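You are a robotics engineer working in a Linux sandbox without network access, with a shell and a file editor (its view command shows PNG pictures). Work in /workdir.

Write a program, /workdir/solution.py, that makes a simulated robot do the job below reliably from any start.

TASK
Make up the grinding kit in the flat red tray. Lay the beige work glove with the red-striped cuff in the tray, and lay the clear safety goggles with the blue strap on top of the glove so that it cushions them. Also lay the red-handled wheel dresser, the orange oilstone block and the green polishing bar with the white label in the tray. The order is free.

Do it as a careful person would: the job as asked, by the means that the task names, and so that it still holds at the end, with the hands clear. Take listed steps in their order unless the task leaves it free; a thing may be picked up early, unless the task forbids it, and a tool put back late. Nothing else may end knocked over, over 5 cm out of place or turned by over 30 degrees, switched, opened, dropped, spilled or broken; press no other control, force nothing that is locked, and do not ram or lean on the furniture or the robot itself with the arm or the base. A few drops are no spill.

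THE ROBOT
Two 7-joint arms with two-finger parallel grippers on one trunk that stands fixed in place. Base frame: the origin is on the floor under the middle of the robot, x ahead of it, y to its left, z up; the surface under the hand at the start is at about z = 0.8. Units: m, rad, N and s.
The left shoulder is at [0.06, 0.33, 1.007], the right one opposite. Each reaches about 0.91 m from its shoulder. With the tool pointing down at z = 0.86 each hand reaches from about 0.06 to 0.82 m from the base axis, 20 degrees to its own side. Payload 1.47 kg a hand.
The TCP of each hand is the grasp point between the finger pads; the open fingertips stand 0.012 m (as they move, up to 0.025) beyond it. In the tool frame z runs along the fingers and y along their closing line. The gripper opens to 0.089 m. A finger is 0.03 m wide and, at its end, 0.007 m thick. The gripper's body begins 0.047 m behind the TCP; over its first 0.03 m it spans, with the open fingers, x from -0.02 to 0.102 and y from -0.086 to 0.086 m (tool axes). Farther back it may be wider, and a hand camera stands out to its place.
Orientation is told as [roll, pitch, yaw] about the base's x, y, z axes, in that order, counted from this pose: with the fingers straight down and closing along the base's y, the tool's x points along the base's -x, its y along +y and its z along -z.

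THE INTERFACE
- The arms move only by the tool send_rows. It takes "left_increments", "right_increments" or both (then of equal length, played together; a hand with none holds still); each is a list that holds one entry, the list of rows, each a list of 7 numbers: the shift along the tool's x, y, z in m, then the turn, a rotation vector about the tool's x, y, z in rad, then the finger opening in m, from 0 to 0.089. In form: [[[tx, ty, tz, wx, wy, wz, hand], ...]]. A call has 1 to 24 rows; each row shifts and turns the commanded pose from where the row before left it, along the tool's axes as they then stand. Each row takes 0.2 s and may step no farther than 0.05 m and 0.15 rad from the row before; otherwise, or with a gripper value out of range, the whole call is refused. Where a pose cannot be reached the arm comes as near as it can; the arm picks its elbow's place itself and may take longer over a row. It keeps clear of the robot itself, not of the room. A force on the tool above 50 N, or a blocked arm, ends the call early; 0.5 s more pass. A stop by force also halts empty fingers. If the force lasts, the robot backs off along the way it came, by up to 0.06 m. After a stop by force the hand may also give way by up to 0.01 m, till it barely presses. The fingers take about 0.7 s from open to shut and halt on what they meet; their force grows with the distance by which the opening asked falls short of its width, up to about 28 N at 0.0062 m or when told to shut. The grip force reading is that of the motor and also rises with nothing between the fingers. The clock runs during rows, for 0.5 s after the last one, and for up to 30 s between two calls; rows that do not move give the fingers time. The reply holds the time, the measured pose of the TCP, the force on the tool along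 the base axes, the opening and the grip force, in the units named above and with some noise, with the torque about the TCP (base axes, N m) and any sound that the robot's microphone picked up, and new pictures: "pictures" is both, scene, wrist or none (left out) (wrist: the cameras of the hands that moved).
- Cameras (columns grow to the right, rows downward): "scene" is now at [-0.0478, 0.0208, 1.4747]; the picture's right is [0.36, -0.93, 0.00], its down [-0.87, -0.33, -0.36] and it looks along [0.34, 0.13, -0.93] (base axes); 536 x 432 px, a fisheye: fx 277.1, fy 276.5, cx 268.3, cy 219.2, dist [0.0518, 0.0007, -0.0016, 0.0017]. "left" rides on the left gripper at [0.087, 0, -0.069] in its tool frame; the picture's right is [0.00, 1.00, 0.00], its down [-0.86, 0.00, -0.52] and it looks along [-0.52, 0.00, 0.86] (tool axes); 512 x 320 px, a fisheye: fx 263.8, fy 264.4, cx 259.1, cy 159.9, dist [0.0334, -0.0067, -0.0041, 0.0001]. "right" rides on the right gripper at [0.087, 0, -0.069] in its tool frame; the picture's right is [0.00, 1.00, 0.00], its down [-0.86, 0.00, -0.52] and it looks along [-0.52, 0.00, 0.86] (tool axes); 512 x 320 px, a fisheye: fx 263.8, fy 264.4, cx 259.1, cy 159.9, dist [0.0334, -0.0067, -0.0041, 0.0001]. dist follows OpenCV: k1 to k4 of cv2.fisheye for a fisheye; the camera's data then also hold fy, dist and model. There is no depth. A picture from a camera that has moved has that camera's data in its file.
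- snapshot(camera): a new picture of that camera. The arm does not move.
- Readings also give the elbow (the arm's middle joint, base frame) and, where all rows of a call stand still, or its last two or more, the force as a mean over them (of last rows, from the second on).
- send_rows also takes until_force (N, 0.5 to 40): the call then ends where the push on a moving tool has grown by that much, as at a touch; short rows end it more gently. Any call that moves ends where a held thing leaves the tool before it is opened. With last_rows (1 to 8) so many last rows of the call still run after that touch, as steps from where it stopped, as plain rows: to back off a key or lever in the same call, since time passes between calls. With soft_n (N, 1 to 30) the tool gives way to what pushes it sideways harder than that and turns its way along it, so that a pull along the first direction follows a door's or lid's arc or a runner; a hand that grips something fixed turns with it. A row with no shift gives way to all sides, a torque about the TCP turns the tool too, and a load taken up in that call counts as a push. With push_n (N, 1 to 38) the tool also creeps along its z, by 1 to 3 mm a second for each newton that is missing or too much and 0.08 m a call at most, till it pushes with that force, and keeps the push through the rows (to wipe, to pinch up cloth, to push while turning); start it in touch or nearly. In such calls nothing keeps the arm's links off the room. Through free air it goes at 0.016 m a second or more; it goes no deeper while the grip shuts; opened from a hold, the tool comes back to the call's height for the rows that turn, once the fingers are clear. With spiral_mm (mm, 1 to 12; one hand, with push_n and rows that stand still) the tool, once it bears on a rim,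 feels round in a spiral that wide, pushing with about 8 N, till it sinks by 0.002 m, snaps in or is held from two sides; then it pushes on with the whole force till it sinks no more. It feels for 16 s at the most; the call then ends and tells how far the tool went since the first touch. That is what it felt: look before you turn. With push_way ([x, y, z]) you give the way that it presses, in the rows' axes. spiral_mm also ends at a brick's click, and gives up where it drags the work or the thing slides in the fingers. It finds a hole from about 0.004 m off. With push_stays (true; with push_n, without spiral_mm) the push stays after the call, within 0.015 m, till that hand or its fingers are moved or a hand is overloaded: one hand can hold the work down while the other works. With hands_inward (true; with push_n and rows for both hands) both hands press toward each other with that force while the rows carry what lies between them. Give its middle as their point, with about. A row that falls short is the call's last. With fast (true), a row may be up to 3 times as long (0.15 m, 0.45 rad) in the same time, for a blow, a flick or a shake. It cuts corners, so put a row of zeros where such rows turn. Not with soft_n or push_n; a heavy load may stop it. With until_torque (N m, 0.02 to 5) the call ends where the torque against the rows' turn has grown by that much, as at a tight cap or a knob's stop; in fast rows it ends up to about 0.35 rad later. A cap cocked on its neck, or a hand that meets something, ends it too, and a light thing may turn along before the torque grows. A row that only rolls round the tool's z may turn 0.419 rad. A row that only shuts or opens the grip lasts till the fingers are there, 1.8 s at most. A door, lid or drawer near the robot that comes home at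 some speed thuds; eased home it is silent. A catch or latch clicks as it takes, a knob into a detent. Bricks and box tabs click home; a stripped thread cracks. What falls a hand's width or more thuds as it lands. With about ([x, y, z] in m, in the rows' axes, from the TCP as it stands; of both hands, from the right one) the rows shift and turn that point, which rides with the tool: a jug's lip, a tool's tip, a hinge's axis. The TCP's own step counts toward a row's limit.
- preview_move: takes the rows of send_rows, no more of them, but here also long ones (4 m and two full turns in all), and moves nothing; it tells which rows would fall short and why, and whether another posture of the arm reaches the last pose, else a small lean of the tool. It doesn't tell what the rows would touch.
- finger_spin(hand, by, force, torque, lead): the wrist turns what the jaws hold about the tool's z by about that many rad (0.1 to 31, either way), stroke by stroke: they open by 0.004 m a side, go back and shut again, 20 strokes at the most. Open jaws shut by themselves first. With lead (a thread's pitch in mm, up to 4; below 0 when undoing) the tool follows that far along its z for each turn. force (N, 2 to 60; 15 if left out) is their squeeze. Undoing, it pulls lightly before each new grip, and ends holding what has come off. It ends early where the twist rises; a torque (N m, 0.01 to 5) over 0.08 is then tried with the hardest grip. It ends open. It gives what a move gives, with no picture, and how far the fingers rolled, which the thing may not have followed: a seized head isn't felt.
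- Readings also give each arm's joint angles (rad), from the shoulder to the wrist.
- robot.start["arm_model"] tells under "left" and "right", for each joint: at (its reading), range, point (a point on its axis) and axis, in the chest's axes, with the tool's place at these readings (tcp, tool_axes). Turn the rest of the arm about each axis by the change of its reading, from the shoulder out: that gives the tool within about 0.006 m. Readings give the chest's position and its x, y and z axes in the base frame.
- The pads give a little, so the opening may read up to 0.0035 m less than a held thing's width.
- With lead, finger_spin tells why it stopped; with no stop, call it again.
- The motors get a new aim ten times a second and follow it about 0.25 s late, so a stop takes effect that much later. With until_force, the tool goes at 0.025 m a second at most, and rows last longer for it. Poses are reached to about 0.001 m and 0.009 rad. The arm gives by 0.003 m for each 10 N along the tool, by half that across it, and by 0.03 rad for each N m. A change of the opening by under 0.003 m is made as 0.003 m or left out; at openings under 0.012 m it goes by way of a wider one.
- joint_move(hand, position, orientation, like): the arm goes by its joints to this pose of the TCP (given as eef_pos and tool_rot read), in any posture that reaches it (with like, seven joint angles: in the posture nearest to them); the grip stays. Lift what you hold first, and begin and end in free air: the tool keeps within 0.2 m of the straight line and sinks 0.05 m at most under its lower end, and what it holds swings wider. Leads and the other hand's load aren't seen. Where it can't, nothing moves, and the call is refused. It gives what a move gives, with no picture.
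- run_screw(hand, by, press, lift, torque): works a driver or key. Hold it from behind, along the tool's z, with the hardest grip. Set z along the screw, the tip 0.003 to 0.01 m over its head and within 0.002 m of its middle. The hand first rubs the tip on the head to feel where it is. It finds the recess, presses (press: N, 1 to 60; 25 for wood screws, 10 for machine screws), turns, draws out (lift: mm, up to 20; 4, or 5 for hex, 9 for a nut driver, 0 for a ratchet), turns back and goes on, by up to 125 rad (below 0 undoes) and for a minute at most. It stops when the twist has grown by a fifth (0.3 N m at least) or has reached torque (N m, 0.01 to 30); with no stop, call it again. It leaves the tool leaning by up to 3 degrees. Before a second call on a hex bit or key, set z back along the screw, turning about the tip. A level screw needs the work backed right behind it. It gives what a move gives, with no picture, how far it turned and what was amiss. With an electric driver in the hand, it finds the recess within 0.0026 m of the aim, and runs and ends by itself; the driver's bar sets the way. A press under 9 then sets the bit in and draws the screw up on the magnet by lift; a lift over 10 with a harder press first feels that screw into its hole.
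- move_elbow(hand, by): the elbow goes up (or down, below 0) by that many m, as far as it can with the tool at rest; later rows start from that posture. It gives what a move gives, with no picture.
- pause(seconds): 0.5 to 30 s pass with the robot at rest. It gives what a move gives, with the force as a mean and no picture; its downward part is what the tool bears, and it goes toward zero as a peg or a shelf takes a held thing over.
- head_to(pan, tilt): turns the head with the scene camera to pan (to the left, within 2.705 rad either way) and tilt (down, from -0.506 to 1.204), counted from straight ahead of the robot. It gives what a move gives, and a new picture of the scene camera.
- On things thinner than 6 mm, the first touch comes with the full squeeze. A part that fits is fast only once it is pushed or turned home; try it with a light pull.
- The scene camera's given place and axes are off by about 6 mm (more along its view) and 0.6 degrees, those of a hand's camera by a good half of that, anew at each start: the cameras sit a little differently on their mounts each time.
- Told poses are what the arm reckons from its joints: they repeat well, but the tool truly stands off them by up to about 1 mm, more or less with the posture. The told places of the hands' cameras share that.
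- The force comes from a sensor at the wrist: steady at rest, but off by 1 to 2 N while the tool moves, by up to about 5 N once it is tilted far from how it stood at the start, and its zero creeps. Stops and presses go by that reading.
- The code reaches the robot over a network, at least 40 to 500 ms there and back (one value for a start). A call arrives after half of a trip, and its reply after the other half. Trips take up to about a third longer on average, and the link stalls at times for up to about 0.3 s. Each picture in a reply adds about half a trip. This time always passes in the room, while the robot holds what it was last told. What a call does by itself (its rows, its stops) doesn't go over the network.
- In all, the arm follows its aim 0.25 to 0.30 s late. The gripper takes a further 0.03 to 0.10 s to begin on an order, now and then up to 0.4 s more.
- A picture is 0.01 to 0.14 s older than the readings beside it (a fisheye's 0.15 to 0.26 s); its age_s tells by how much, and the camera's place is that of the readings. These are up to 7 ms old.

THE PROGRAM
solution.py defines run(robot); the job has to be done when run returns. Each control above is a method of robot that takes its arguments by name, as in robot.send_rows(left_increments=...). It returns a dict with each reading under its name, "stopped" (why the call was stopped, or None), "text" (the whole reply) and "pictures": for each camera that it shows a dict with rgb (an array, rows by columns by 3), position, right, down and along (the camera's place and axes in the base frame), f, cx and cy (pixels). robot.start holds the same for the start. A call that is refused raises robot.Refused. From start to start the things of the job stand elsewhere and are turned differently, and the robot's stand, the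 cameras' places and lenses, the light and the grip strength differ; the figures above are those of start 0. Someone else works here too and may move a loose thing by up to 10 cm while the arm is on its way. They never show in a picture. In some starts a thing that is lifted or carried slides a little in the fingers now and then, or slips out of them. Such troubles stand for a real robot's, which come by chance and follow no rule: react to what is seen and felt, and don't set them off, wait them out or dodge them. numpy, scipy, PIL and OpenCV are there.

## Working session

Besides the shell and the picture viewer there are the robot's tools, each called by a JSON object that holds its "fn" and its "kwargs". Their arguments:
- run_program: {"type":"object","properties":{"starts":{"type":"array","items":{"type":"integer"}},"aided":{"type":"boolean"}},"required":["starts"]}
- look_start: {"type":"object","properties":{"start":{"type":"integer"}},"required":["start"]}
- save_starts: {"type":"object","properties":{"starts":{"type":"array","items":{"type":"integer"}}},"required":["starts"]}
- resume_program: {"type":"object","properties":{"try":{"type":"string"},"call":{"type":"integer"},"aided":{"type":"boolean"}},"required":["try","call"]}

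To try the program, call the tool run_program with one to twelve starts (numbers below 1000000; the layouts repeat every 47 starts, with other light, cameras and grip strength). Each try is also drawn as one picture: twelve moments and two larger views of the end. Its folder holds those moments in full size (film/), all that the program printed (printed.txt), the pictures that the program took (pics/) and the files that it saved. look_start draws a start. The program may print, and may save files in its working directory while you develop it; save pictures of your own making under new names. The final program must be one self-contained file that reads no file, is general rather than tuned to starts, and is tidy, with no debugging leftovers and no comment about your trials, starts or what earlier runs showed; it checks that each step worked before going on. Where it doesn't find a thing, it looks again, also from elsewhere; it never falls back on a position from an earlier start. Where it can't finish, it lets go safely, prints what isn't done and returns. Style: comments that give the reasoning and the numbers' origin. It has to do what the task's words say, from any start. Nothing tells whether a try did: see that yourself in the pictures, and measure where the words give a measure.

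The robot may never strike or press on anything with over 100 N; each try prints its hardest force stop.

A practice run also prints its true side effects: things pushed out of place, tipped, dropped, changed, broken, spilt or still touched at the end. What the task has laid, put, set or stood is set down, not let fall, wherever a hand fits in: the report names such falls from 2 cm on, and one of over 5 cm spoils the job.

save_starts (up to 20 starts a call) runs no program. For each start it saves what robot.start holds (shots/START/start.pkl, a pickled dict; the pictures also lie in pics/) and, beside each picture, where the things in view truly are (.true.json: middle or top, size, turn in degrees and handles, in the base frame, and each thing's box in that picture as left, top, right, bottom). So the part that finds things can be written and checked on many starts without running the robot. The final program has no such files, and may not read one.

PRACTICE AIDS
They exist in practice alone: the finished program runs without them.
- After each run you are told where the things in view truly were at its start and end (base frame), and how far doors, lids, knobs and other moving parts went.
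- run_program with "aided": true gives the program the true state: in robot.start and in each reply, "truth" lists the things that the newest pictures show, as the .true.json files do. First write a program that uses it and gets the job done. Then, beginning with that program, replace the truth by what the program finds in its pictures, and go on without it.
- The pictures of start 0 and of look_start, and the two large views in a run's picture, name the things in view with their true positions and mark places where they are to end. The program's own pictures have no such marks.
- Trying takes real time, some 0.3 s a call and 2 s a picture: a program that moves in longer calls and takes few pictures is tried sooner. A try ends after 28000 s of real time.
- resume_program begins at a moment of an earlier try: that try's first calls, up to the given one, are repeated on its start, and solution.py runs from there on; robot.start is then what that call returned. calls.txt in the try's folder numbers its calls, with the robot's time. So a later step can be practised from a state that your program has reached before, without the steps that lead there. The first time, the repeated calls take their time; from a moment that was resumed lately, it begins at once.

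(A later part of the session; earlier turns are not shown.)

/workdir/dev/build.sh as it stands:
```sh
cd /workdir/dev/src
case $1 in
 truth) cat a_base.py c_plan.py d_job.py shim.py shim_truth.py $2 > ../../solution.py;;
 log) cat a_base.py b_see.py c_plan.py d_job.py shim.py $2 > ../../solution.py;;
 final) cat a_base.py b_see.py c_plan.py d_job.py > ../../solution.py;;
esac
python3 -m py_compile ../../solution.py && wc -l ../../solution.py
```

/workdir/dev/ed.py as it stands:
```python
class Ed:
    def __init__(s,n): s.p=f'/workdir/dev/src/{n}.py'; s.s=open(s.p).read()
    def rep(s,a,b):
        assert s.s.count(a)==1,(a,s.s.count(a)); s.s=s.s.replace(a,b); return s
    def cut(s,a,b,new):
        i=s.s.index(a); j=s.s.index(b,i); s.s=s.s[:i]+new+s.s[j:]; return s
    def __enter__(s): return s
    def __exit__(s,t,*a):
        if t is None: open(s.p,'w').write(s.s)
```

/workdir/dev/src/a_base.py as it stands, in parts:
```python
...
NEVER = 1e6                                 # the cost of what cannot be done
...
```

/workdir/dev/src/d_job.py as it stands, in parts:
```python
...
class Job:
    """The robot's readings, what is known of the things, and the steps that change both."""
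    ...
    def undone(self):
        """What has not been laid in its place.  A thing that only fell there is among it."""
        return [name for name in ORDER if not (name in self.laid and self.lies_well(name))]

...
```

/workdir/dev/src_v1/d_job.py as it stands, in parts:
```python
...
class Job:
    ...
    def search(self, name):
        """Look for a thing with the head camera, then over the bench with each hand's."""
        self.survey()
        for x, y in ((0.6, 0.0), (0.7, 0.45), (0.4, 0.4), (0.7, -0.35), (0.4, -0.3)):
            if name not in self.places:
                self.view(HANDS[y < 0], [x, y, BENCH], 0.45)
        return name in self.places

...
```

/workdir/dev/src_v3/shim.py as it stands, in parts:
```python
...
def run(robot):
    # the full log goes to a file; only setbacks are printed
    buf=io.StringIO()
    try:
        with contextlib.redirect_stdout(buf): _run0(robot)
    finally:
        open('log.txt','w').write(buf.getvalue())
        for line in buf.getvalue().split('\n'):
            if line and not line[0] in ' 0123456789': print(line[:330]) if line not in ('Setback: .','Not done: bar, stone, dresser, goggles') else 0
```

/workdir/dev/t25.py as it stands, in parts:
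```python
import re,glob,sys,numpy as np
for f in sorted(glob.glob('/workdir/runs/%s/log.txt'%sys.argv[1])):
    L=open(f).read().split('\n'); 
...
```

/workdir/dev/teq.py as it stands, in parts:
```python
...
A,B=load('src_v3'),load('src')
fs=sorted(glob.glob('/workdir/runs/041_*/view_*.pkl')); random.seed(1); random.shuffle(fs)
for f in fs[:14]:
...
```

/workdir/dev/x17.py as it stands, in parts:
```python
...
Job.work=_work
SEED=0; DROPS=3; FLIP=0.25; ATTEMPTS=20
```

```bash
cd /workdir/dev; cat > x22.py <<'EOF'

# practice only: the run ends before the goggles
class _Done(Exception): pass
_put0=Job.put
def _put(self,name):
    if name=='goggles': print('Tools:',self.undone(),list(self.attempts.values())); raise _Done
    return _put0(self,name)
Job.put=_put
_work0=Job.work
def _work(self):
    try: _work0(self)
    except _Done: pass
Job.work=_work
SEED=3; DROPS=dict(bar=2,stone=2,dresser=2)
EOF
sed -i "s/'Not done: bar, stone, dresser, goggles')/'Not done: bar, stone, dresser, goggles','Not done: goggles') and not line.startswith('DROP')/" src/shim.py; tail -2 src/shim.py; bash build.sh log "../x16.py ../x22.py"
```

```text
        for line in buf.getvalue().split('\n'):
            if line and not line[0] in ' 0123456789': print(line[:330]) if line not in ('Setback: .','Not done: bar, stone, dresser, goggles','Not done: goggles') and not line.startswith('DROP') else 0
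1797 ../../solution.py
```

{"fn": "run_program", "kwargs": {"starts": [47,48,49,50,52,53,55,57,58,60,61,62], "aided": true}}

```text
start 47: the program ran to its end; ended at 633 s after 283 calls; force stops 0; side effects: tray was pushed out of place; picture: runs/046_start47/film.png
truly, at the start (base frame, m): work gloves middle [0.363, 0.539, 0.813], turned -88.0 degrees; tray top [0.49, 0.048, 0.802], turned 150.0 degrees; safety goggles middle [0.667, 0.585, 0.837], turned -85.0 degrees; wheel dresser middle [0.37, -0.283, 0.812], turned -146.0 degrees; oilstone middle [0.736, -0.239, 0.81], turned 0.0 degrees; polishing bar middle [0.616, 0.376, 0.815], turned -163.0 degrees; red tray middle [0.49, 0.048, 0.812], turned 150.0 degrees; spindle oil aerosol can middle [0.6, 0.83, 0.92], turned 60.0 degrees
truly, at the end (base frame, m): work gloves middle [0.491, 0.173, 0.816], turned -33.0 degrees; tray top [0.508, 0.106, 0.802], turned 151.0 degrees; safety goggles middle [0.667, 0.585, 0.837], turned -85.0 degrees; wheel dresser middle [0.379, 0.068, 0.815], turned -29.0 degrees; oilstone middle [0.637, 0.048, 0.813], turned 61.0 degrees; polishing bar middle [0.544, -0.021, 0.818], turned 150.0 degrees; red tray middle [0.508, 0.106, 0.812], turned 151.0 degrees
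Tools: ['goggles'] [1, 3, 4, 4, 0]

start 48: the program ran to its end; ended at 460 s after 229 calls; force stops 0; side effects: none; picture: runs/046_start48/film.png
truly, at the start (base frame, m): work gloves middle [0.457, 0.437, 0.813], turned 53.0 degrees; tray top [0.676, -0.052, 0.802], turned 10.0 degrees; safety goggles middle [0.768, 0.412, 0.837], turned 74.0 degrees; wheel dresser middle [0.532, -0.34, 0.812], turned 11.0 degrees; oilstone middle [0.772, -0.309, 0.81], turned 173.0 degrees; polishing bar middle [0.685, 0.196, 0.815], turned -26.0 degrees; red tray middle [0.676, -0.052, 0.812], turned 10.0 degrees
truly, at the end (base frame, m): work gloves middle [0.727, 0.001, 0.816], turned -177.0 degrees; tray top [0.677, -0.055, 0.802], turned 10.0 degrees; safety goggles middle [0.768, 0.412, 0.837], turned 74.0 degrees; wheel dresser middle [0.731, -0.136, 0.815], turned 10.0 degrees; oilstone middle [0.573, -0.158, 0.813], turned -170.0 degrees; polishing bar middle [0.523, -0.026, 0.82], turned -79.0 degrees; red tray middle [0.677, -0.055, 0.812], turned 10.0 degrees
Tools: ['goggles'] [1, 3, 4, 3, 0]

start 49: the program ran to its end; ended at 646 s after 308 calls; force stops 0; side effects: none; picture: runs/046_start49/film.png
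truly, at the start (base frame, m): work gloves middle [0.503, 0.3, 0.813], turned 50.0 degrees; tray top [0.623, -0.16, 0.802], turned -90.0 degrees; safety goggles middle [0.797, 0.354, 0.837], turned -8.0 degrees; wheel dresser middle [0.425, -0.455, 0.812], turned 175.0 degrees; oilstone middle [0.842, -0.445, 0.81], turned 103.0 degrees; polishing bar middle [0.725, 0.148, 0.815], turned 84.0 degrees; red tray middle [0.623, -0.16, 0.812], turned -90.0 degrees
truly, at the end (base frame, m): work gloves middle [0.668, -0.108, 0.816], turned 87.0 degrees; tray top [0.623, -0.16, 0.802], turned -90.0 degrees; safety goggles middle [0.797, 0.354, 0.837], turned -8.0 degrees; wheel dresser middle [0.652, -0.302, 0.818], turned -179.0 degrees; oilstone middle [0.535, -0.258, 0.813], turned 90.0 degrees; polishing bar middle [0.535, -0.043, 0.818], turned 90.0 degrees; red tray middle [0.623, -0.16, 0.812], turned -90.0 degrees
Setback: the bar slipped out of the fingers
Setback: the fingers met something above the dresser
Setback: the fingers did not close on the dresser
Tools: ['goggles'] [1, 4, 3, 8, 0]

start 50: the program ran to its end; ended at 497 s after 239 calls; force stops 0; side effects: none; picture: runs/046_start50/film.png
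truly, at the start (base frame, m): work gloves middle [0.417, 0.233, 0.813], turned 174.0 degrees; tray top [0.568, -0.107, 0.802], turned -1.0 degrees; safety goggles middle [0.477, 0.438, 0.837], turned 23.0 degrees; wheel dresser middle [0.362, -0.338, 0.812], turned -168.0 degrees; oilstone middle [0.814, -0.398, 0.81], turned 107.0 degrees; polishing bar middle [0.721, 0.214, 0.815], turned 168.0 degrees; red tray middle [0.568, -0.107, 0.812], turned -1.0 degrees
truly, at the end (base frame, m): work gloves middle [0.512, -0.062, 0.816], turned 178.0 degrees; tray top [0.568, -0.107, 0.802], turned -1.0 degrees; safety goggles middle [0.477, 0.438, 0.837], turned 23.0 degrees; wheel dresser middle [0.662, -0.201, 0.815], turned 179.0 degrees; oilstone middle [0.711, -0.091, 0.813], turned -91.0 degrees; polishing bar middle [0.494, -0.181, 0.82], turned -170.0 degrees; red tray middle [0.568, -0.107, 0.812], turned -1.0 degrees
Setback: the fingers met something above the bar
Tools: ['goggles'] [1, 5, 3, 4, 0]

start 52: the program ran to its end; ended at 614 s after 288 calls; force stops 0; side effects: none; picture: runs/046_start52/film.png
truly, at the start (base frame, m): work gloves middle [0.463, 0.413, 0.813], turned -74.0 degrees; tray top [0.688, -0.1, 0.802], turned -88.0 degrees; safety goggles middle [0.814, 0.489, 0.837], turned -146.0 degrees; wheel dresser middle [0.634, -0.362, 0.812], turned 13.0 degrees; oilstone middle [0.758, -0.37, 0.81], turned 90.0 degrees; polishing bar middle [0.764, 0.196, 0.815], turned 115.0 degrees; red tray middle [0.688, -0.1, 0.812], turned -88.0 degrees
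truly, at the end (base frame, m): work gloves middle [0.729, -0.042, 0.816], turned 90.0 degrees; tray top [0.688, -0.1, 0.802], turned -88.0 degrees; safety goggles middle [0.814, 0.489, 0.837], turned -146.0 degrees; wheel dresser middle [0.73, -0.239, 0.815], turned 2.0 degrees; oilstone middle [0.606, -0.22, 0.813], turned 91.0 degrees; polishing bar middle [0.595, 0.016, 0.82], turned 91.0 degrees; red tray middle [0.688, -0.1, 0.812], turned -88.0 degrees
Setback: the bar slipped out of the fingers
Setback: the dresser slipped out of the fingers
Tools: ['goggles'] [1, 5, 3, 5, 0]

start 53: the program ran to its end; ended at 512 s after 256 calls; force stops 0; side effects: none; picture: runs/046_start53/film.png
truly, at the start (base frame, m): work gloves middle [0.43, 0.329, 0.813], turned 76.0 degrees; tray top [0.516, -0.146, 0.802], turned 2.0 degrees; safety goggles middle [0.803, 0.307, 0.837], turned 50.0 degrees; wheel dresser middle [0.568, -0.406, 0.812], turned 148.0 degrees; oilstone middle [0.83, -0.21, 0.81], turned -109.0 degrees; polishing bar middle [0.812, 0.076, 0.815], turned 117.0 degrees; red tray middle [0.516, -0.146, 0.812], turned 2.0 degrees
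truly, at the end (base frame, m): work gloves middle [0.471, -0.089, 0.816], turned 1.0 degrees; tray top [0.516, -0.146, 0.802], turned 2.0 degrees; safety goggles middle [0.803, 0.307, 0.837], turned 50.0 degrees; wheel dresser middle [0.613, -0.233, 0.815], turned -178.0 degrees; oilstone middle [0.661, -0.085, 0.813], turned -88.0 degrees; polishing bar middle [0.397, -0.239, 0.818], turned -179.0 degrees; red tray middle [0.516, -0.146, 0.812], turned 2.0 degrees
Setback: the fingers did not close on the bar
Tools: ['goggles'] [1, 6, 3, 3, 0]

start 55: the program ran to its end; ended at 645 s after 314 calls; force stops 0; side effects: stone tipped; oilstone was let fall 2 cm into its place; picture: runs/046_start55/film.png
truly, at the start (base frame, m): work gloves middle [0.475, 0.135, 0.813], turned 156.0 degrees; tray top [0.562, -0.214, 0.802], turned 89.0 degrees; safety goggles middle [0.679, 0.436, 0.837], turned 81.0 degrees; wheel dresser middle [0.325, -0.349, 0.812], turned 99.0 degrees; oilstone middle [0.823, -0.297, 0.81], turned -100.0 degrees; polishing bar middle [0.771, 0.048, 0.815], turned -104.0 degrees; red tray middle [0.562, -0.214, 0.812], turned 89.0 degrees
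truly, at the end (base frame, m): work gloves middle [0.506, -0.154, 0.816], turned 89.0 degrees; tray top [0.561, -0.214, 0.802], turned 89.0 degrees; safety goggles middle [0.679, 0.436, 0.837], turned 81.0 degrees; wheel dresser middle [0.651, -0.311, 0.815], turned 90.0 degrees; oilstone middle [0.793, -0.206, 0.82], turned -83.0 degrees; polishing bar middle [0.506, -0.358, 0.82], turned -180.0 degrees; red tray middle [0.561, -0.214, 0.812], turned 89.0 degrees
Setback: cannot make out the stone from close by
Setback: cannot make out the stone from close by
Setback: cannot make out the stone from close by
Setback: cannot make out the stone from close by
Tools: ['stone', 'goggles'] [1, 3, 26, 3, 0]
Not done: stone, goggles

start 57: the program ran to its end; ended at 551 s after 261 calls; force stops 0; side effects: none; picture: runs/046_start57/film.png
truly, at the start (base frame, m): work gloves middle [0.539, 0.402, 0.813], turned 94.0 degrees; tray top [0.612, -0.069, 0.802], turned 176.0 degrees; safety goggles middle [0.818, 0.453, 0.837], turned -119.0 degrees; wheel dresser middle [0.604, -0.298, 0.812], turned 170.0 degrees; oilstone middle [0.81, -0.323, 0.81], turned 170.0 degrees; polishing bar middle [0.715, 0.236, 0.815], turned -110.0 degrees; red tray middle [0.612, -0.069, 0.812], turned 176.0 degrees
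truly, at the end (base frame, m): work gloves middle [0.657, -0.03, 0.816], turned 175.0 degrees; tray top [0.612, -0.069, 0.802], turned 176.0 degrees; safety goggles middle [0.818, 0.453, 0.837], turned -119.0 degrees; wheel dresser middle [0.701, -0.166, 0.815], turned 176.0 degrees; oilstone middle [0.547, -0.155, 0.813], turned 176.0 degrees; polishing bar middle [0.471, -0.048, 0.818], turned 85.0 degrees; red tray middle [0.612, -0.069, 0.812], turned 176.0 degrees
Tools: ['goggles'] [1, 3, 4, 4, 0]

start 58: the program ran to its end; ended at 558 s after 285 calls; force stops 0; side effects: none; picture: runs/046_start58/film.png
truly, at the start (base frame, m): work gloves middle [0.436, 0.367, 0.813], turned -104.0 degrees; tray top [0.742, -0.03, 0.802], turned 179.0 degrees; safety goggles middle [0.672, 0.591, 0.837], turned 69.0 degrees; wheel dresser middle [0.452, -0.169, 0.812], turned 113.0 degrees; oilstone middle [0.625, -0.337, 0.81], turned -1.0 degrees; polishing bar middle [0.642, 0.237, 0.815], turned 41.0 degrees; red tray middle [0.742, -0.03, 0.812], turned 179.0 degrees
truly, at the end (base frame, m): work gloves middle [0.784, 0.008, 0.816], turned 177.0 degrees; tray top [0.742, -0.03, 0.802], turned 179.0 degrees; safety goggles middle [0.672, 0.591, 0.837], turned 69.0 degrees; wheel dresser middle [0.789, -0.124, 0.815], turned 178.0 degrees; oilstone middle [0.633, -0.118, 0.813], turned 1.0 degrees; polishing bar middle [0.601, 0.008, 0.818], turned 89.0 degrees; red tray middle [0.742, -0.03, 0.812], turned 179.0 degrees
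Setback: the bar slipped out of the fingers
Setback: the bar slipped out of the fingers
Setback: the stone slipped out of the fingers
Tools: ['goggles'] [1, 5, 4, 3, 0]

start 60: the program ran to its end; ended at 515 s after 247 calls; force stops 0; side effects: wheel dresser was let fall 4 cm into its place; picture: runs/046_start60/film.png
truly, at the start (base frame, m): work gloves middle [0.492, 0.552, 0.813], turned -113.0 degrees; tray top [0.65, -0.026, 0.802], turned -88.0 degrees; safety goggles middle [0.742, 0.511, 0.837], turned 170.0 degrees; wheel dresser middle [0.42, -0.14, 0.812], turned 66.0 degrees; oilstone middle [0.788, -0.339, 0.81], turned 92.0 degrees; polishing bar middle [0.672, 0.267, 0.815], turned 103.0 degrees; red tray middle [0.65, -0.026, 0.812], turned -88.0 degrees
truly, at the end (base frame, m): work gloves middle [0.692, 0.024, 0.816], turned 89.0 degrees; tray top [0.649, -0.034, 0.802], turned -90.0 degrees; safety goggles middle [0.742, 0.511, 0.837], turned 170.0 degrees; wheel dresser middle [0.566, -0.081, 0.815], turned 91.0 degrees; oilstone middle [0.712, -0.178, 0.813], turned -179.0 degrees; polishing bar middle [0.566, 0.082, 0.818], turned 90.0 degrees; red tray middle [0.649, -0.034, 0.812], turned -90.0 degrees
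Tools: ['goggles'] [1, 3, 3, 3, 0]

start 61: the program ran to its end; ended at 740 s after 356 calls; force stops 0; side effects: none; picture: runs/046_start61/film.png
truly, at the start (base frame, m): work gloves middle [0.469, 0.253, 0.813], turned 90.0 degrees; tray top [0.665, -0.109, 0.802], turned 15.0 degrees; safety goggles middle [0.76, 0.349, 0.837], turned -179.0 degrees; wheel dresser middle [0.488, -0.395, 0.812], turned -18.0 degrees; oilstone middle [0.849, -0.398, 0.81], turned -156.0 degrees; polishing bar middle [0.631, 0.277, 0.815], turned 86.0 degrees; red tray middle [0.665, -0.109, 0.812], turned 15.0 degrees
truly, at the end (base frame, m): work gloves middle [0.699, -0.046, 0.816], turned -165.0 degrees; tray top [0.665, -0.11, 0.802], turned 15.0 degrees; safety goggles middle [0.76, 0.349, 0.837], turned -179.0 degrees; wheel dresser middle [0.6, -0.221, 0.815], turned 15.0 degrees; oilstone middle [0.78, -0.172, 0.813], turned -164.0 degrees; polishing bar middle [0.514, -0.095, 0.818], turned 105.0 degrees; red tray middle [0.665, -0.11, 0.812], turned 15.0 degrees
Setback: the glove slipped out of the fingers
Tools: ['goggles'] [4, 3, 4, 4, 0]

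start 62: the program ran to its end; ended at 526 s after 254 calls; force stops 0; side effects: tray was pushed out of place; picture: runs/046_start62/film.png
truly, at the start (base frame, m): work gloves middle [0.55, 0.436, 0.813], turned -73.0 degrees; tray top [0.547, -0.123, 0.802], turned 5.0 degrees; safety goggles middle [0.791, 0.447, 0.837], turned 18.0 degrees; wheel dresser middle [0.488, -0.411, 0.812], turned -20.0 degrees; oilstone middle [0.833, -0.387, 0.81], turned 28.0 degrees; polishing bar middle [0.801, 0.165, 0.815], turned 80.0 degrees; red tray middle [0.547, -0.123, 0.812], turned 5.0 degrees
truly, at the end (base frame, m): work gloves middle [0.439, -0.143, 0.816], turned -178.0 degrees; tray top [0.487, -0.085, 0.802], turned 6.0 degrees; safety goggles middle [0.791, 0.447, 0.837], turned 18.0 degrees; wheel dresser middle [0.384, -0.003, 0.815], turned 6.0 degrees; oilstone middle [0.644, -0.131, 0.813], turned 97.0 degrees; polishing bar middle [0.6, 0.007, 0.818], turned 6.0 degrees; red tray middle [0.487, -0.085, 0.812], turned 6.0 degrees
Tools: ['goggles'] [1, 4, 3, 3, 0]
```

```bash
cd /workdir; cat > dev/traymove.py <<'EOF'
# traymove.py run : the calls between the pictures across which the tray moved by over 10 mm
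import sys,re,glob,numpy as np
for f in sorted(glob.glob('/workdir/runs/'+sys.argv[1]+'/log.txt')):
    last=None; buf=[]
    for l in open(f):
        m=re.search(r'tray\(([-\d.]+) ([-\d.]+)',l) if 'PICTURE' in l else None
        if m:
            p=np.array([float(m.group(1)),float(m.group(2))])
            if last is not None and np.linalg.norm(p-last)>0.01:
                print('==',f[14:-8],last,'->',p)
                if len(sys.argv)>2:
                    for x in buf[-int(sys.argv[2]):]: print(x)
                buf=[]
            last=p
        elif re.search(r'FREE|DROP|Setback|lower<|press_along|haul<|set_fingers<grip',l):
            buf.append(re.sub(r' +',' ',re.sub(r' q \[[^]]*\]| r \[[^]]*\]|np.float64|array','',l.rstrip()))[:135])
EOF
python3 dev/traymove.py '046_start47' 7;  python3 dev/traymove.py '046_start62' 7
```

```text
== 046_start47 [0.49  0.048] -> [0.508 0.106]
DROP stone [ 0.552 -0.162 0.874] ([0.551, -0.196, 0.81], -33.0, 0, [0.8, 0.82])
Setback: .
137 297.7 r lower<descend<seize n8 u3.0 p [0.585, -0.2246, 0.8353] F [0.2, 0.5, 0.6] w 0.0885
138 299.5 r set_fingers<grip<seize n1 p [0.5858, -0.2257, 0.8379] F [0.0, -0.8, 5.6] w 0.0433
139 301.5 r haul<move_thing<put n4 p [0.5851, -0.2243, 0.8801] F [0.3, 0.4, -0.5] w 0.0406
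DROP stone [ 0.439 -0.058 0.878] ([0.406, -0.038, 0.81], -32.0, 0, [0.8, 0.82])
Setback: .
== 046_start62 [ 0.547 -0.123] -> [ 0.495 -0.087]
DROP stone [ 0.777 -0.269 0.876] ([0.785, -0.268, 0.81], 33.0, 0, [0.8, 0.82])
Setback: .
174 381.9 r lower<descend<seize n8 u3.0 p [0.7508, -0.3026, 0.8362] F [-0.3, 0.4, 1.7] w 0.0884
175 383.8 r set_fingers<grip<seize n1 p [0.752, -0.3044, 0.8398] F [-0.5, -1.6, 6.2] w 0.0428
176 385.2 r haul<move_thing<put n4 p [0.7514, -0.3029, 0.8814] F [1.1, -0.6, 0.7] w 0.0415
DROP stone [ 0.725 -0.261 0.879] ([0.74, -0.219, 0.81], 68.0, 0, [0.8, 0.82])
Setback: .
```

```bash
cd /workdir; python3 - <<'EOF'
import glob,re,collections,numpy as np
rows=[]
for f in sorted(glob.glob('runs/0[3-4]*/log.txt')):
    plan=None; before=None; w0=None; first=collections.Counter()
    for l in open(f):
        m=re.match(r' +PLAN (bar|stone|dresser) \[([^]]*)\] (\w+) cost ([\d.]+) open ([\d.]+) pick \[([^]]*)\] hold \[([^]]*)\] at \[([^]]*)\]',l)
        if m: plan=m
        elif re.match(r' +PLAN',l): plan=None
        m=re.search(r' F \[([^]]*)\] w ([\d.]+)',l)
        if not m or not plan: continue
        F=[float(x) for x in m.group(1).split(',')]; w=float(m.group(2))
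        if 'reach<travel<approach' in l: before=F[2]
        if 'set_fingers<grip' in l: w0=w
        if re.search(r' haul<move_thing<put',l):
            n=plan.group(1); first[n]+=1
            pick=np.array(plan.group(6).split(),float); at=np.array(plan.group(8).split(),float)
            skew=abs((pick[2]+np.pi/2)%np.pi-np.pi/2); u=at[0]-(0.012 if n=='dresser' else 0)
            if abs(u)>0.02 or skew>0.1: rows.append((n,'shift' if abs(u)>0.02 else '-',round(skew,1),first[n],float(plan.group(4)),round(before-F[2],1),round((w-w0)*1e3,1),f[5:-8]))
for r in sorted(rows): print(*r)
EOF
```

```text
bar - 0.2 1 5.2 1.7 -0.7 031_start15
bar - 0.2 2 3.1 1.2 0.0 039_start8
bar - 0.4 1 5.4 0.2 -10.8 042_start117
bar - 0.4 1 5.4 1.7 0.0 041_start23
bar - 0.4 1 5.5 1.2 -0.5 043_start70
bar - 0.4 1 7.1 1.6 0.0 042_start109
bar - 0.4 2 2.5 1.4 0.0 030_start12
bar - 0.4 2 4.6 1.1 0.0 030_start55
bar - 0.4 2 4.7 1.3 0.0 046_start57
bar - 0.4 2 4.7 1.8 -0.4 043_start74
bar - 0.4 2 5.2 1.3 0.0 039_start13
bar - 0.4 2 5.3 1.3 -1.0 039_start2
bar - 0.4 2 5.7 1.7 0.0 046_start48
bar - 0.4 2 7.3 1.0 -1.2 046_start55
bar - 0.4 3 6.0 1.0 -0.7 031_start19
bar - 0.4 7 5.3 1.4 -7.8 039_start10
bar shift 0.2 2 7.0 1.3 -1.6 043_start70
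dresser - 0.2 2 2.0 8.7 -4.2 039_start10
dresser - 0.2 2 4.5 2.1 0.0 043_start73
dresser - 0.2 3 1.9 8.7 -3.6 039_start10
dresser - 0.2 4 1.9 9.3 -1.5 039_start10
dresser - 0.2 5 1.9 8.5 -3.1 039_start10
dresser - 0.2 6 1.9 8.4 -3.6 039_start10
dresser - 0.2 7 1.8 8.1 -2.9 039_start10
dresser shift 0.0 2 5.2 1.9 0.0 046_start55
dresser shift 0.0 2 5.6 1.9 0.0 043_start74
dresser shift 0.0 2 9.6 2.0 0.0 030_start15
dresser shift 0.0 2 12.0 1.7 -0.8 039_start19
dresser shift 0.0 3 3.7 2.4 0.0 046_start55
dresser shift 0.4 2 9.7 1.4 -2.3 030_start14
stone - 0.2 1 3.3 1.6 0.0 039_start8
stone - 0.2 1 3.3 2.4 0.0 030_start55
stone - 0.2 1 3.3 2.5 0.0 040_start102
stone - 0.2 1 3.3 2.7 0.0 046_start55
stone - 0.2 1 3.7 2.6 0.0 040_start96
stone - 0.4 1 3.7 2.4 -0.6 030_start49
stone - 0.4 1 3.7 2.5 0.0 039_start2
stone - 0.4 1 3.7 2.6 -0.6 046_start49
stone - 0.4 1 5.2 2.5 -0.8 040_start98
stone - 0.4 1 5.3 2.7 -0.8 031_start51
stone - 0.4 2 7.3 2.2 0.0 046_start60
stone - 0.4 2 9.6 2.2 -1.6 043_start72
stone - 0.4 3 7.9 2.3 -2.5 039_start9
stone - 0.4 3 9.0 3.0 -1.6 030_start48
stone - 0.4 4 7.3 2.0 0.0 046_start58
stone shift 0.2 3 5.0 2.4 0.0 046_start62
stone shift 0.4 2 6.9 1.4 -2.7 046_start47
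stone shift 0.4 2 8.6 0.7 -1.3 046_start62
stone shift 0.4 2 11.2 1.6 -1.5 030_start48
stone shift 0.4 2 11.2 2.1 -2.2 043_start68
stone shift 0.4 2 12.6 2.2 -3.5 039_start9
```

```bash
cd /workdir; f() { sed -E 's/ q \[[^]]*\]| r \[[^]]*\]//g; s/ +/ /g' | cut -c1-150; }; tac runs/046_start60/log.txt | grep -m16 "DROP\|lower<\|haul<\|set_fingers\|PLAN dresser" | tac | f; grep -B5 "Setback: the bar" runs/042_start117/log.txt | f; grep PICTURE runs/046_start60/log.txt | tail -5 | grep -o "dresser([^)]*)"
```

```text
DROP dresser [ 0.538 -0.081 0.873] ([0.539, -0.093, 0.815], 86.0, 1, [0.803, 0.827])
 PLAN dresser [ 0.538 -0.095 1.484 0.802] left cost 5.1 open 0.041 pick [0.3 0.09 3.14] hold [0.3 0.04 3.14] at [ 0.018 -0.001 0.033] spot [-0.036 0.0
 PLAN dresser [ 0.537 -0.093 1.491 0.802] left cost 5.0 open 0.041 pick [0. 0. 3.14] hold [0. 0. 3.14] at [0.012 0. 0.029] spot [-0.048 0.081 0. ] tar
216 451.8 l lower<descend<seize n8 u3.0 p [0.5378, -0.0807, 0.831] F [0.2, 0.2, 0.4] w 0.0413 
217 453.0 l set_fingers<grip<seize n1 p [0.5379, -0.0807, 0.8313] F [0.2, 0.2, 0.8] w 0.0232 
218 455.2 l haul<move_thing<put n4 p [0.5382, -0.081, 0.8754] F [0.2, 0.2, -1.6] w 0.0232 
220 457.8 l set_fingers<_carry<move_thing n1 p [0.538, -0.0812, 0.8761] F [0.3, 0.1, 0.1] w 0.0355 
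DROP dresser [ 0.538 -0.081 0.876] ([0.537, -0.093, 0.815], 85.0, 0, [0.803, 0.827])
 PLAN dresser [ 0.536 -0.095 1.471 0.802] left cost 5.7 open 0.041 pick [0.3 0.09 3.14] hold [0.3 0.04 3.14] at [ 0.018 -0.001 0.033] spot [-0.036 0.0
 PLAN dresser [ 0.536 -0.093 1.477 0.802] left cost 5.6 open 0.041 pick [0.3 0.09 3.14] hold [0.3 0.04 3.14] at [ 0.018 -0.001 0.033] spot [-0.048 0.0
238 501.6 l lower<descend<seize n8 u3.0 p [0.5394, -0.0757, 0.8357] F [0.4, 0.4, 0.1] w 0.0413 
239 502.8 l set_fingers<grip<seize n1 p [0.5393, -0.0756, 0.8356] F [0.1, 0.6, 0.2] w 0.0237 
240 504.2 l haul<move_thing<put n4 p [0.539, -0.0755, 0.8803] F [0.3, 0.2, -1.9] w 0.0237 
241 505.6 l haul<carry<_carry n4 p [0.5675, -0.0619, 0.8786] F [0.4, 0.4, -1.9] w 0.0237 
242 508.4 l lower<move_thing<put n10 u3.0 p [0.5666, -0.0622, 0.8358] F [0.5, 0.3, -1.3] w 0.0237 STOP stopped in row 10 (left hand): the force on the
243 509.4 l set_fingers<move_thing<put n1 p [0.566, -0.0627, 0.8354] F [0.4, 0.3, 0.3] w 0.0381 
 80 189.2 PICTURE left approach<put<attempt 
 81 192.0 l lower<descend<move_thing n9 u3.0 p [0.8493, 0.1944, 0.8391] F [1.2, -0.3, 0.5] w 0.0888 
 82 193.8 l set_fingers<grip<move_thing n1 p [0.8503, 0.1938, 0.844] F [2.3, -0.4, 5.3] w 0.0392 
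 83 195.6 l haul<move_thing<put n4 p [0.8499, 0.1943, 0.8848] F [1.0, 0.0, 0.4] w 0.0284 STOP stopped in row 4 (left hand): the held thing left the to
 84 196.5 l haul<carry<move_thing n5 p [0.8497, 0.1946, 0.8922] F [1.0, -0.5, 0.6] w 0.0000 STOP stopped in row 1 (left hand): the held thing left the
Setback: the bar slipped out of the fingers
dresser(0.539 -0.093 86 z0.803-0.827 t1)
dresser(0.537 -0.093 85 z0.803-0.827 t0)
dresser(0.537 -0.093 85 z0.803-0.827 t0)
dresser(0.537 -0.093 85 z0.803-0.827 t0)
dresser(0.566 -0.081 91 z0.803-0.826 t0)
```

```bash
cd /workdir/dev; python3 - <<'EOF'
from ed import Ed
with Ed('c_plan') as e:
    e.rep('''    or jaws that come askew and turn the thing as they shut.
''','''    or jaws that come askew and turn the thing as they shut, which they can only do
    at its middle.
''')
    e.rep('''                 + 5 * abs(skew) + 1.0 * (slack < 0.02))''','''                 + 5 * abs(skew) + NEVER * (skew * shifts != 0) + 1.0 * (slack < 0.02))''')
EOF
sed -i 's/^SEED=0; DROPS=3; FLIP=0.25; ATTEMPTS=20/SEED=5; DROPS=2; FLIP=0.0/' x17.py; tail -1 x17.py; bash build.sh log ../x17.py
```

```text
SEED=5; DROPS=2; FLIP=0.0
1798 ../../solution.py
```

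{"fn": "run_program", "kwargs": {"starts": [161,162,163,164,165,166,167,168,169,170,171,172], "aided": true}}

```text
start 161: the program ran to its end; ended at 264 s after 102 calls; force stops 0; side effects: none; picture: runs/047_start161/film.png
truly, at the start (base frame, m): work gloves middle [0.42, 0.251, 0.813], turned -5.0 degrees; tray top [0.577, -0.097, 0.802], turned 1.0 degrees; safety goggles middle [0.761, 0.544, 0.837], turned 71.0 degrees; wheel dresser middle [0.353, -0.355, 0.812], turned 26.0 degrees; oilstone middle [0.731, -0.293, 0.81], turned 4.0 degrees; polishing bar middle [0.727, 0.142, 0.815], turned -25.0 degrees; red tray middle [0.577, -0.097, 0.812], turned 1.0 degrees
truly, at the end (base frame, m): work gloves middle [0.618, -0.058, 0.816], turned -180.0 degrees; tray top [0.577, -0.097, 0.802], turned 1.0 degrees; safety goggles middle [0.761, 0.544, 0.837], turned 71.0 degrees; wheel dresser middle [0.353, -0.355, 0.812], turned 26.0 degrees; oilstone middle [0.731, -0.293, 0.81], turned 4.0 degrees; polishing bar middle [0.727, 0.142, 0.815], turned -25.0 degrees; red tray middle [0.577, -0.097, 0.812], turned 1.0 degrees
Glove: True True 3

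start 162: the program ran to its end; ended at 231 s after 102 calls; force stops 0; side effects: none; picture: runs/047_start162/film.png
truly, at the start (base frame, m): work gloves middle [0.601, 0.232, 0.813], turned 7.0 degrees; tray top [0.674, -0.079, 0.802], turned -2.0 degrees; safety goggles middle [0.752, 0.494, 0.837], turned 3.0 degrees; wheel dresser middle [0.502, -0.357, 0.812], turned -156.0 degrees; oilstone middle [0.817, -0.416, 0.81], turned -30.0 degrees; polishing bar middle [0.91, 0.253, 0.815], turned -40.0 degrees; red tray middle [0.674, -0.079, 0.812], turned -2.0 degrees
truly, at the end (base frame, m): work gloves middle [0.715, -0.039, 0.816], turned 177.0 degrees; tray top [0.674, -0.079, 0.802], turned -2.0 degrees; safety goggles middle [0.752, 0.494, 0.837], turned 3.0 degrees; wheel dresser middle [0.502, -0.357, 0.812], turned -156.0 degrees; oilstone middle [0.817, -0.416, 0.81], turned -30.0 degrees; polishing bar middle [0.91, 0.253, 0.815], turned -40.0 degrees; red tray middle [0.674, -0.079, 0.812], turned -2.0 degrees
Glove: True True 3

start 163: the program ran to its end; ended at 274 s after 121 calls; force stops 0; side effects: none; picture: runs/047_start163/film.png
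truly, at the start (base frame, m): work gloves middle [0.441, 0.439, 0.813], turned -100.0 degrees; tray top [0.605, -0.144, 0.802], turned 7.0 degrees; safety goggles middle [0.762, 0.341, 0.837], turned 89.0 degrees; wheel dresser middle [0.443, -0.454, 0.812], turned 21.0 degrees; oilstone middle [0.701, -0.384, 0.81], turned -15.0 degrees; polishing bar middle [0.605, 0.29, 0.815], turned -100.0 degrees; red tray middle [0.605, -0.144, 0.812], turned 7.0 degrees
truly, at the end (base frame, m): work gloves middle [0.639, -0.099, 0.816], turned -175.0 degrees; tray top [0.605, -0.144, 0.802], turned 7.0 degrees; safety goggles middle [0.762, 0.341, 0.837], turned 89.0 degrees; wheel dresser middle [0.443, -0.454, 0.812], turned 21.0 degrees; oilstone middle [0.701, -0.384, 0.81], turned -15.0 degrees; polishing bar middle [0.605, 0.29, 0.815], turned -100.0 degrees; red tray middle [0.605, -0.144, 0.812], turned 7.0 degrees
Setback: the glove slipped out of the fingers
Glove: True True 4

start 164: the program ran to its end; ended at 300 s after 120 calls; force stops 0; side effects: none; picture: runs/047_start164/film.png
truly, at the start (base frame, m): work gloves middle [0.526, 0.403, 0.813], turned 113.0 degrees; tray top [0.562, -0.016, 0.802], turned -6.0 degrees; safety goggles middle [0.796, 0.465, 0.837], turned -149.0 degrees; wheel dresser middle [0.463, -0.321, 0.812], turned 85.0 degrees; oilstone middle [0.807, -0.322, 0.81], turned -92.0 degrees; polishing bar middle [0.864, 0.198, 0.815], turned 78.0 degrees; red tray middle [0.562, -0.016, 0.812], turned -6.0 degrees
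truly, at the end (base frame, m): work gloves middle [0.522, -0.014, 0.816], turned -10.0 degrees; tray top [0.564, -0.01, 0.802], turned -7.0 degrees; safety goggles middle [0.796, 0.465, 0.837], turned -149.0 degrees; wheel dresser middle [0.463, -0.321, 0.812], turned 85.0 degrees; oilstone middle [0.807, -0.322, 0.81], turned -92.0 degrees; polishing bar middle [0.864, 0.198, 0.815], turned 78.0 degrees; red tray middle [0.564, -0.01, 0.812], turned -7.0 degrees
Glove: True True 4

start 165: the program ran to its end; ended at 292 s after 138 calls; force stops 0; side effects: work gloves was dropped, not set down; picture: runs/047_start165/film.png
truly, at the start (base frame, m): work gloves middle [0.566, 0.494, 0.813], turned -99.0 degrees; tray top [0.73, -0.05, 0.802], turned -88.0 degrees; safety goggles middle [0.812, 0.406, 0.837], turned 174.0 degrees; wheel dresser middle [0.604, -0.343, 0.812], turned -43.0 degrees; oilstone middle [0.766, -0.352, 0.81], turned -81.0 degrees; polishing bar middle [0.69, 0.243, 0.815], turned -111.0 degrees; red tray middle [0.73, -0.05, 0.812], turned -88.0 degrees
truly, at the end (base frame, m): work gloves middle [0.65, 0.086, 0.832], turned 137.0 degrees; tray top [0.74, -0.06, 0.802], turned -89.0 degrees; safety goggles middle [0.812, 0.406, 0.837], turned 174.0 degrees; wheel dresser middle [0.604, -0.343, 0.812], turned -43.0 degrees; oilstone middle [0.766, -0.352, 0.81], turned -81.0 degrees; polishing bar middle [0.69, 0.243, 0.815], turned -111.0 degrees; red tray middle [0.74, -0.06, 0.812], turned -89.0 degrees
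Setback: there is no way to grip or to slide the glove
Setback: there is no way to grip or to slide the glove
Setback: there is no way to grip or to slide the glove
Setback: there is no way to grip or to slide the glove
Glove: False False 26
Not done: glove, bar, stone, dresser, goggles

start 166: the program ran to its end; ended at 470 s after 241 calls; force stops 0; side effects: work gloves was dropped, not set down; picture: runs/047_start166/film.png
truly, at the start (base frame, m): work gloves middle [0.493, 0.443, 0.813], turned 96.0 degrees; tray top [0.757, 0.039, 0.802], turned -104.0 degrees; safety goggles middle [0.793, 0.575, 0.837], turned -95.0 degrees; wheel dresser middle [0.562, -0.334, 0.812], turned 175.0 degrees; oilstone middle [0.79, -0.307, 0.81], turned 114.0 degrees; polishing bar middle [0.845, 0.403, 0.815], turned -57.0 degrees; red tray middle [0.757, 0.039, 0.812], turned -104.0 degrees
truly, at the end (base frame, m): work gloves middle [0.691, 0.223, 0.827], turned 83.0 degrees; tray top [0.729, 0.016, 0.802], turned -99.0 degrees; safety goggles middle [0.793, 0.575, 0.837], turned -95.0 degrees; wheel dresser middle [0.562, -0.334, 0.812], turned 175.0 degrees; oilstone middle [0.79, -0.307, 0.81], turned 114.0 degrees; polishing bar middle [0.845, 0.403, 0.815], turned -57.0 degrees; red tray middle [0.729, 0.016, 0.812], turned -99.0 degrees
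Setback: there is no way to grip or to slide the glove
Setback: there is no way to grip or to slide the glove
Setback: there is no way to grip or to slide the glove
Glove: False False 25
Not done: glove, bar, stone, dresser, goggles

start 167: the program ran to its end; ended at 582 s after 274 calls; force stops 0; side effects: none; picture: runs/047_start167/film.png
truly, at the start (base frame, m): work gloves middle [0.536, 0.259, 0.813], turned -2.0 degrees; tray top [0.746, -0.15, 0.802], turned -88.0 degrees; safety goggles middle [0.6, 0.477, 0.837], turned 158.0 degrees; wheel dresser middle [0.519, -0.322, 0.812], turned -88.0 degrees; oilstone middle [0.727, -0.463, 0.81], turned 147.0 degrees; polishing bar middle [0.792, 0.206, 0.815], turned 95.0 degrees; red tray middle [0.746, -0.15, 0.812], turned -88.0 degrees
truly, at the end (base frame, m): work gloves middle [0.787, -0.091, 0.816], turned 90.0 degrees; tray top [0.747, -0.15, 0.802], turned -88.0 degrees; safety goggles middle [0.6, 0.477, 0.837], turned 158.0 degrees; wheel dresser middle [0.519, -0.322, 0.812], turned -88.0 degrees; oilstone middle [0.727, -0.463, 0.81], turned 147.0 degrees; polishing bar middle [0.792, 0.206, 0.815], turned 95.0 degrees; red tray middle [0.747, -0.15, 0.812], turned -88.0 degrees
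Glove: True True 10

start 168: the program ran to its end; ended at 226 s after 107 calls; force stops 0; side effects: none; picture: runs/047_start168/film.png
truly, at the start (base frame, m): work gloves middle [0.459, 0.388, 0.813], turned 28.0 degrees; tray top [0.636, 0.009, 0.802], turned -92.0 degrees; safety goggles middle [0.743, 0.521, 0.837], turned 175.0 degrees; wheel dresser middle [0.362, -0.222, 0.812], turned -42.0 degrees; oilstone middle [0.755, -0.322, 0.81], turned 12.0 degrees; polishing bar middle [0.714, 0.352, 0.815], turned 20.0 degrees; red tray middle [0.636, 0.009, 0.812], turned -92.0 degrees
truly, at the end (base frame, m): work gloves middle [0.682, -0.039, 0.816], turned 87.0 degrees; tray top [0.636, 0.009, 0.802], turned -92.0 degrees; safety goggles middle [0.743, 0.521, 0.837], turned 175.0 degrees; wheel dresser middle [0.362, -0.222, 0.812], turned -42.0 degrees; oilstone middle [0.755, -0.322, 0.81], turned 12.0 degrees; polishing bar middle [0.714, 0.352, 0.815], turned 20.0 degrees; red tray middle [0.636, 0.009, 0.812], turned -92.0 degrees
Setback: the glove slipped out of the fingers
Glove: True True 4

start 169: the program ran to its end; ended at 246 s after 105 calls; force stops 0; side effects: none; picture: runs/047_start169/film.png
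truly, at the start (base frame, m): work gloves middle [0.467, 0.437, 0.813], turned 177.0 degrees; tray top [0.709, -0.1, 0.802], turned -88.0 degrees; safety goggles middle [0.77, 0.36, 0.837], turned 116.0 degrees; wheel dresser middle [0.444, -0.151, 0.812], turned -66.0 degrees; oilstone middle [0.798, -0.404, 0.81], turned 4.0 degrees; polishing bar middle [0.738, 0.172, 0.815], turned -153.0 degrees; red tray middle [0.709, -0.1, 0.812], turned -88.0 degrees
truly, at the end (base frame, m): work gloves middle [0.748, -0.046, 0.816], turned 90.0 degrees; tray top [0.709, -0.1, 0.802], turned -88.0 degrees; safety goggles middle [0.77, 0.36, 0.837], turned 116.0 degrees; wheel dresser middle [0.444, -0.151, 0.812], turned -66.0 degrees; oilstone middle [0.798, -0.404, 0.81], turned 4.0 degrees; polishing bar middle [0.738, 0.172, 0.815], turned -153.0 degrees; red tray middle [0.709, -0.1, 0.812], turned -88.0 degrees
Glove: True True 3

start 170: the program ran to its end; ended at 447 s after 202 calls; force stops 0; side effects: none; picture: runs/047_start170/film.png
truly, at the start (base frame, m): work gloves middle [0.502, 0.295, 0.813], turned 172.0 degrees; tray top [0.527, -0.019, 0.802], turned 0.0 degrees; safety goggles middle [0.529, 0.577, 0.837], turned -83.0 degrees; wheel dresser middle [0.468, -0.295, 0.812], turned 103.0 degrees; oilstone middle [0.548, -0.345, 0.81], turned -85.0 degrees; polishing bar middle [0.776, 0.179, 0.815], turned -84.0 degrees; red tray middle [0.527, -0.019, 0.812], turned 0.0 degrees
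truly, at the end (base frame, m): work gloves middle [0.571, -0.075, 0.816], turned 179.0 degrees; tray top [0.527, -0.019, 0.802], turned 0.0 degrees; safety goggles middle [0.529, 0.577, 0.837], turned -83.0 degrees; wheel dresser middle [0.468, -0.295, 0.812], turned 103.0 degrees; oilstone middle [0.548, -0.345, 0.81], turned -85.0 degrees; polishing bar middle [0.776, 0.179, 0.815], turned -84.0 degrees; red tray middle [0.527, -0.019, 0.812], turned 0.0 degrees
Glove: True True 7

start 171: the program ran to its end; ended at 493 s after 214 calls; force stops 0; side effects: none; picture: runs/047_start171/film.png
truly, at the start (base frame, m): work gloves middle [0.511, 0.253, 0.813], turned 7.0 degrees; tray top [0.473, -0.072, 0.802], turned -90.0 degrees; safety goggles middle [0.542, 0.552, 0.837], turned 140.0 degrees; wheel dresser middle [0.403, -0.386, 0.812], turned 137.0 degrees; oilstone middle [0.669, -0.349, 0.81], turned 99.0 degrees; polishing bar middle [0.793, 0.383, 0.815], turned -74.0 degrees; red tray middle [0.473, -0.072, 0.812], turned -90.0 degrees
truly, at the end (base frame, m): work gloves middle [0.545, -0.028, 0.816], turned -94.0 degrees; tray top [0.491, -0.069, 0.802], turned -90.0 degrees; safety goggles middle [0.542, 0.552, 0.837], turned 140.0 degrees; wheel dresser middle [0.403, -0.386, 0.812], turned 137.0 degrees; oilstone middle [0.669, -0.349, 0.81], turned 99.0 degrees; polishing bar middle [0.793, 0.383, 0.815], turned -74.0 degrees; red tray middle [0.491, -0.069, 0.812], turned -90.0 degrees
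Glove: True True 6

start 172: the program ran to its end; ended at 222 s after 104 calls; force stops 0; side effects: none; picture: runs/047_start172/film.png
truly, at the start (base frame, m): work gloves middle [0.444, 0.262, 0.813], turned 94.0 degrees; tray top [0.556, -0.15, 0.802], turned -88.0 degrees; safety goggles middle [0.818, 0.323, 0.837], turned 179.0 degrees; wheel dresser middle [0.565, -0.441, 0.812], turned 10.0 degrees; oilstone middle [0.788, -0.351, 0.81], turned 71.0 degrees; polishing bar middle [0.617, 0.262, 0.815], turned 75.0 degrees; red tray middle [0.556, -0.15, 0.812], turned -88.0 degrees
truly, at the end (base frame, m): work gloves middle [0.534, -0.015, 0.827], turned 97.0 degrees; tray top [0.561, -0.177, 0.802], turned -88.0 degrees; safety goggles middle [0.818, 0.323, 0.837], turned 179.0 degrees; wheel dresser middle [0.565, -0.441, 0.812], turned 10.0 degrees; oilstone middle [0.788, -0.351, 0.81], turned 71.0 degrees; polishing bar middle [0.617, 0.262, 0.815], turned 75.0 degrees; red tray middle [0.561, -0.177, 0.812], turned -88.0 degrees; spindle oil aerosol can middle [0.556, 0.67, 0.92], turned 60.0 degrees
Setback: there is no way to grip or to slide the glove
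Setback: there is no way to grip or to slide the glove
Setback: there is no way to grip or to slide the glove
Setback: there is no way to grip or to slide the glove
Glove: False False 26
Not done: glove, bar, stone, dresser, goggles
```

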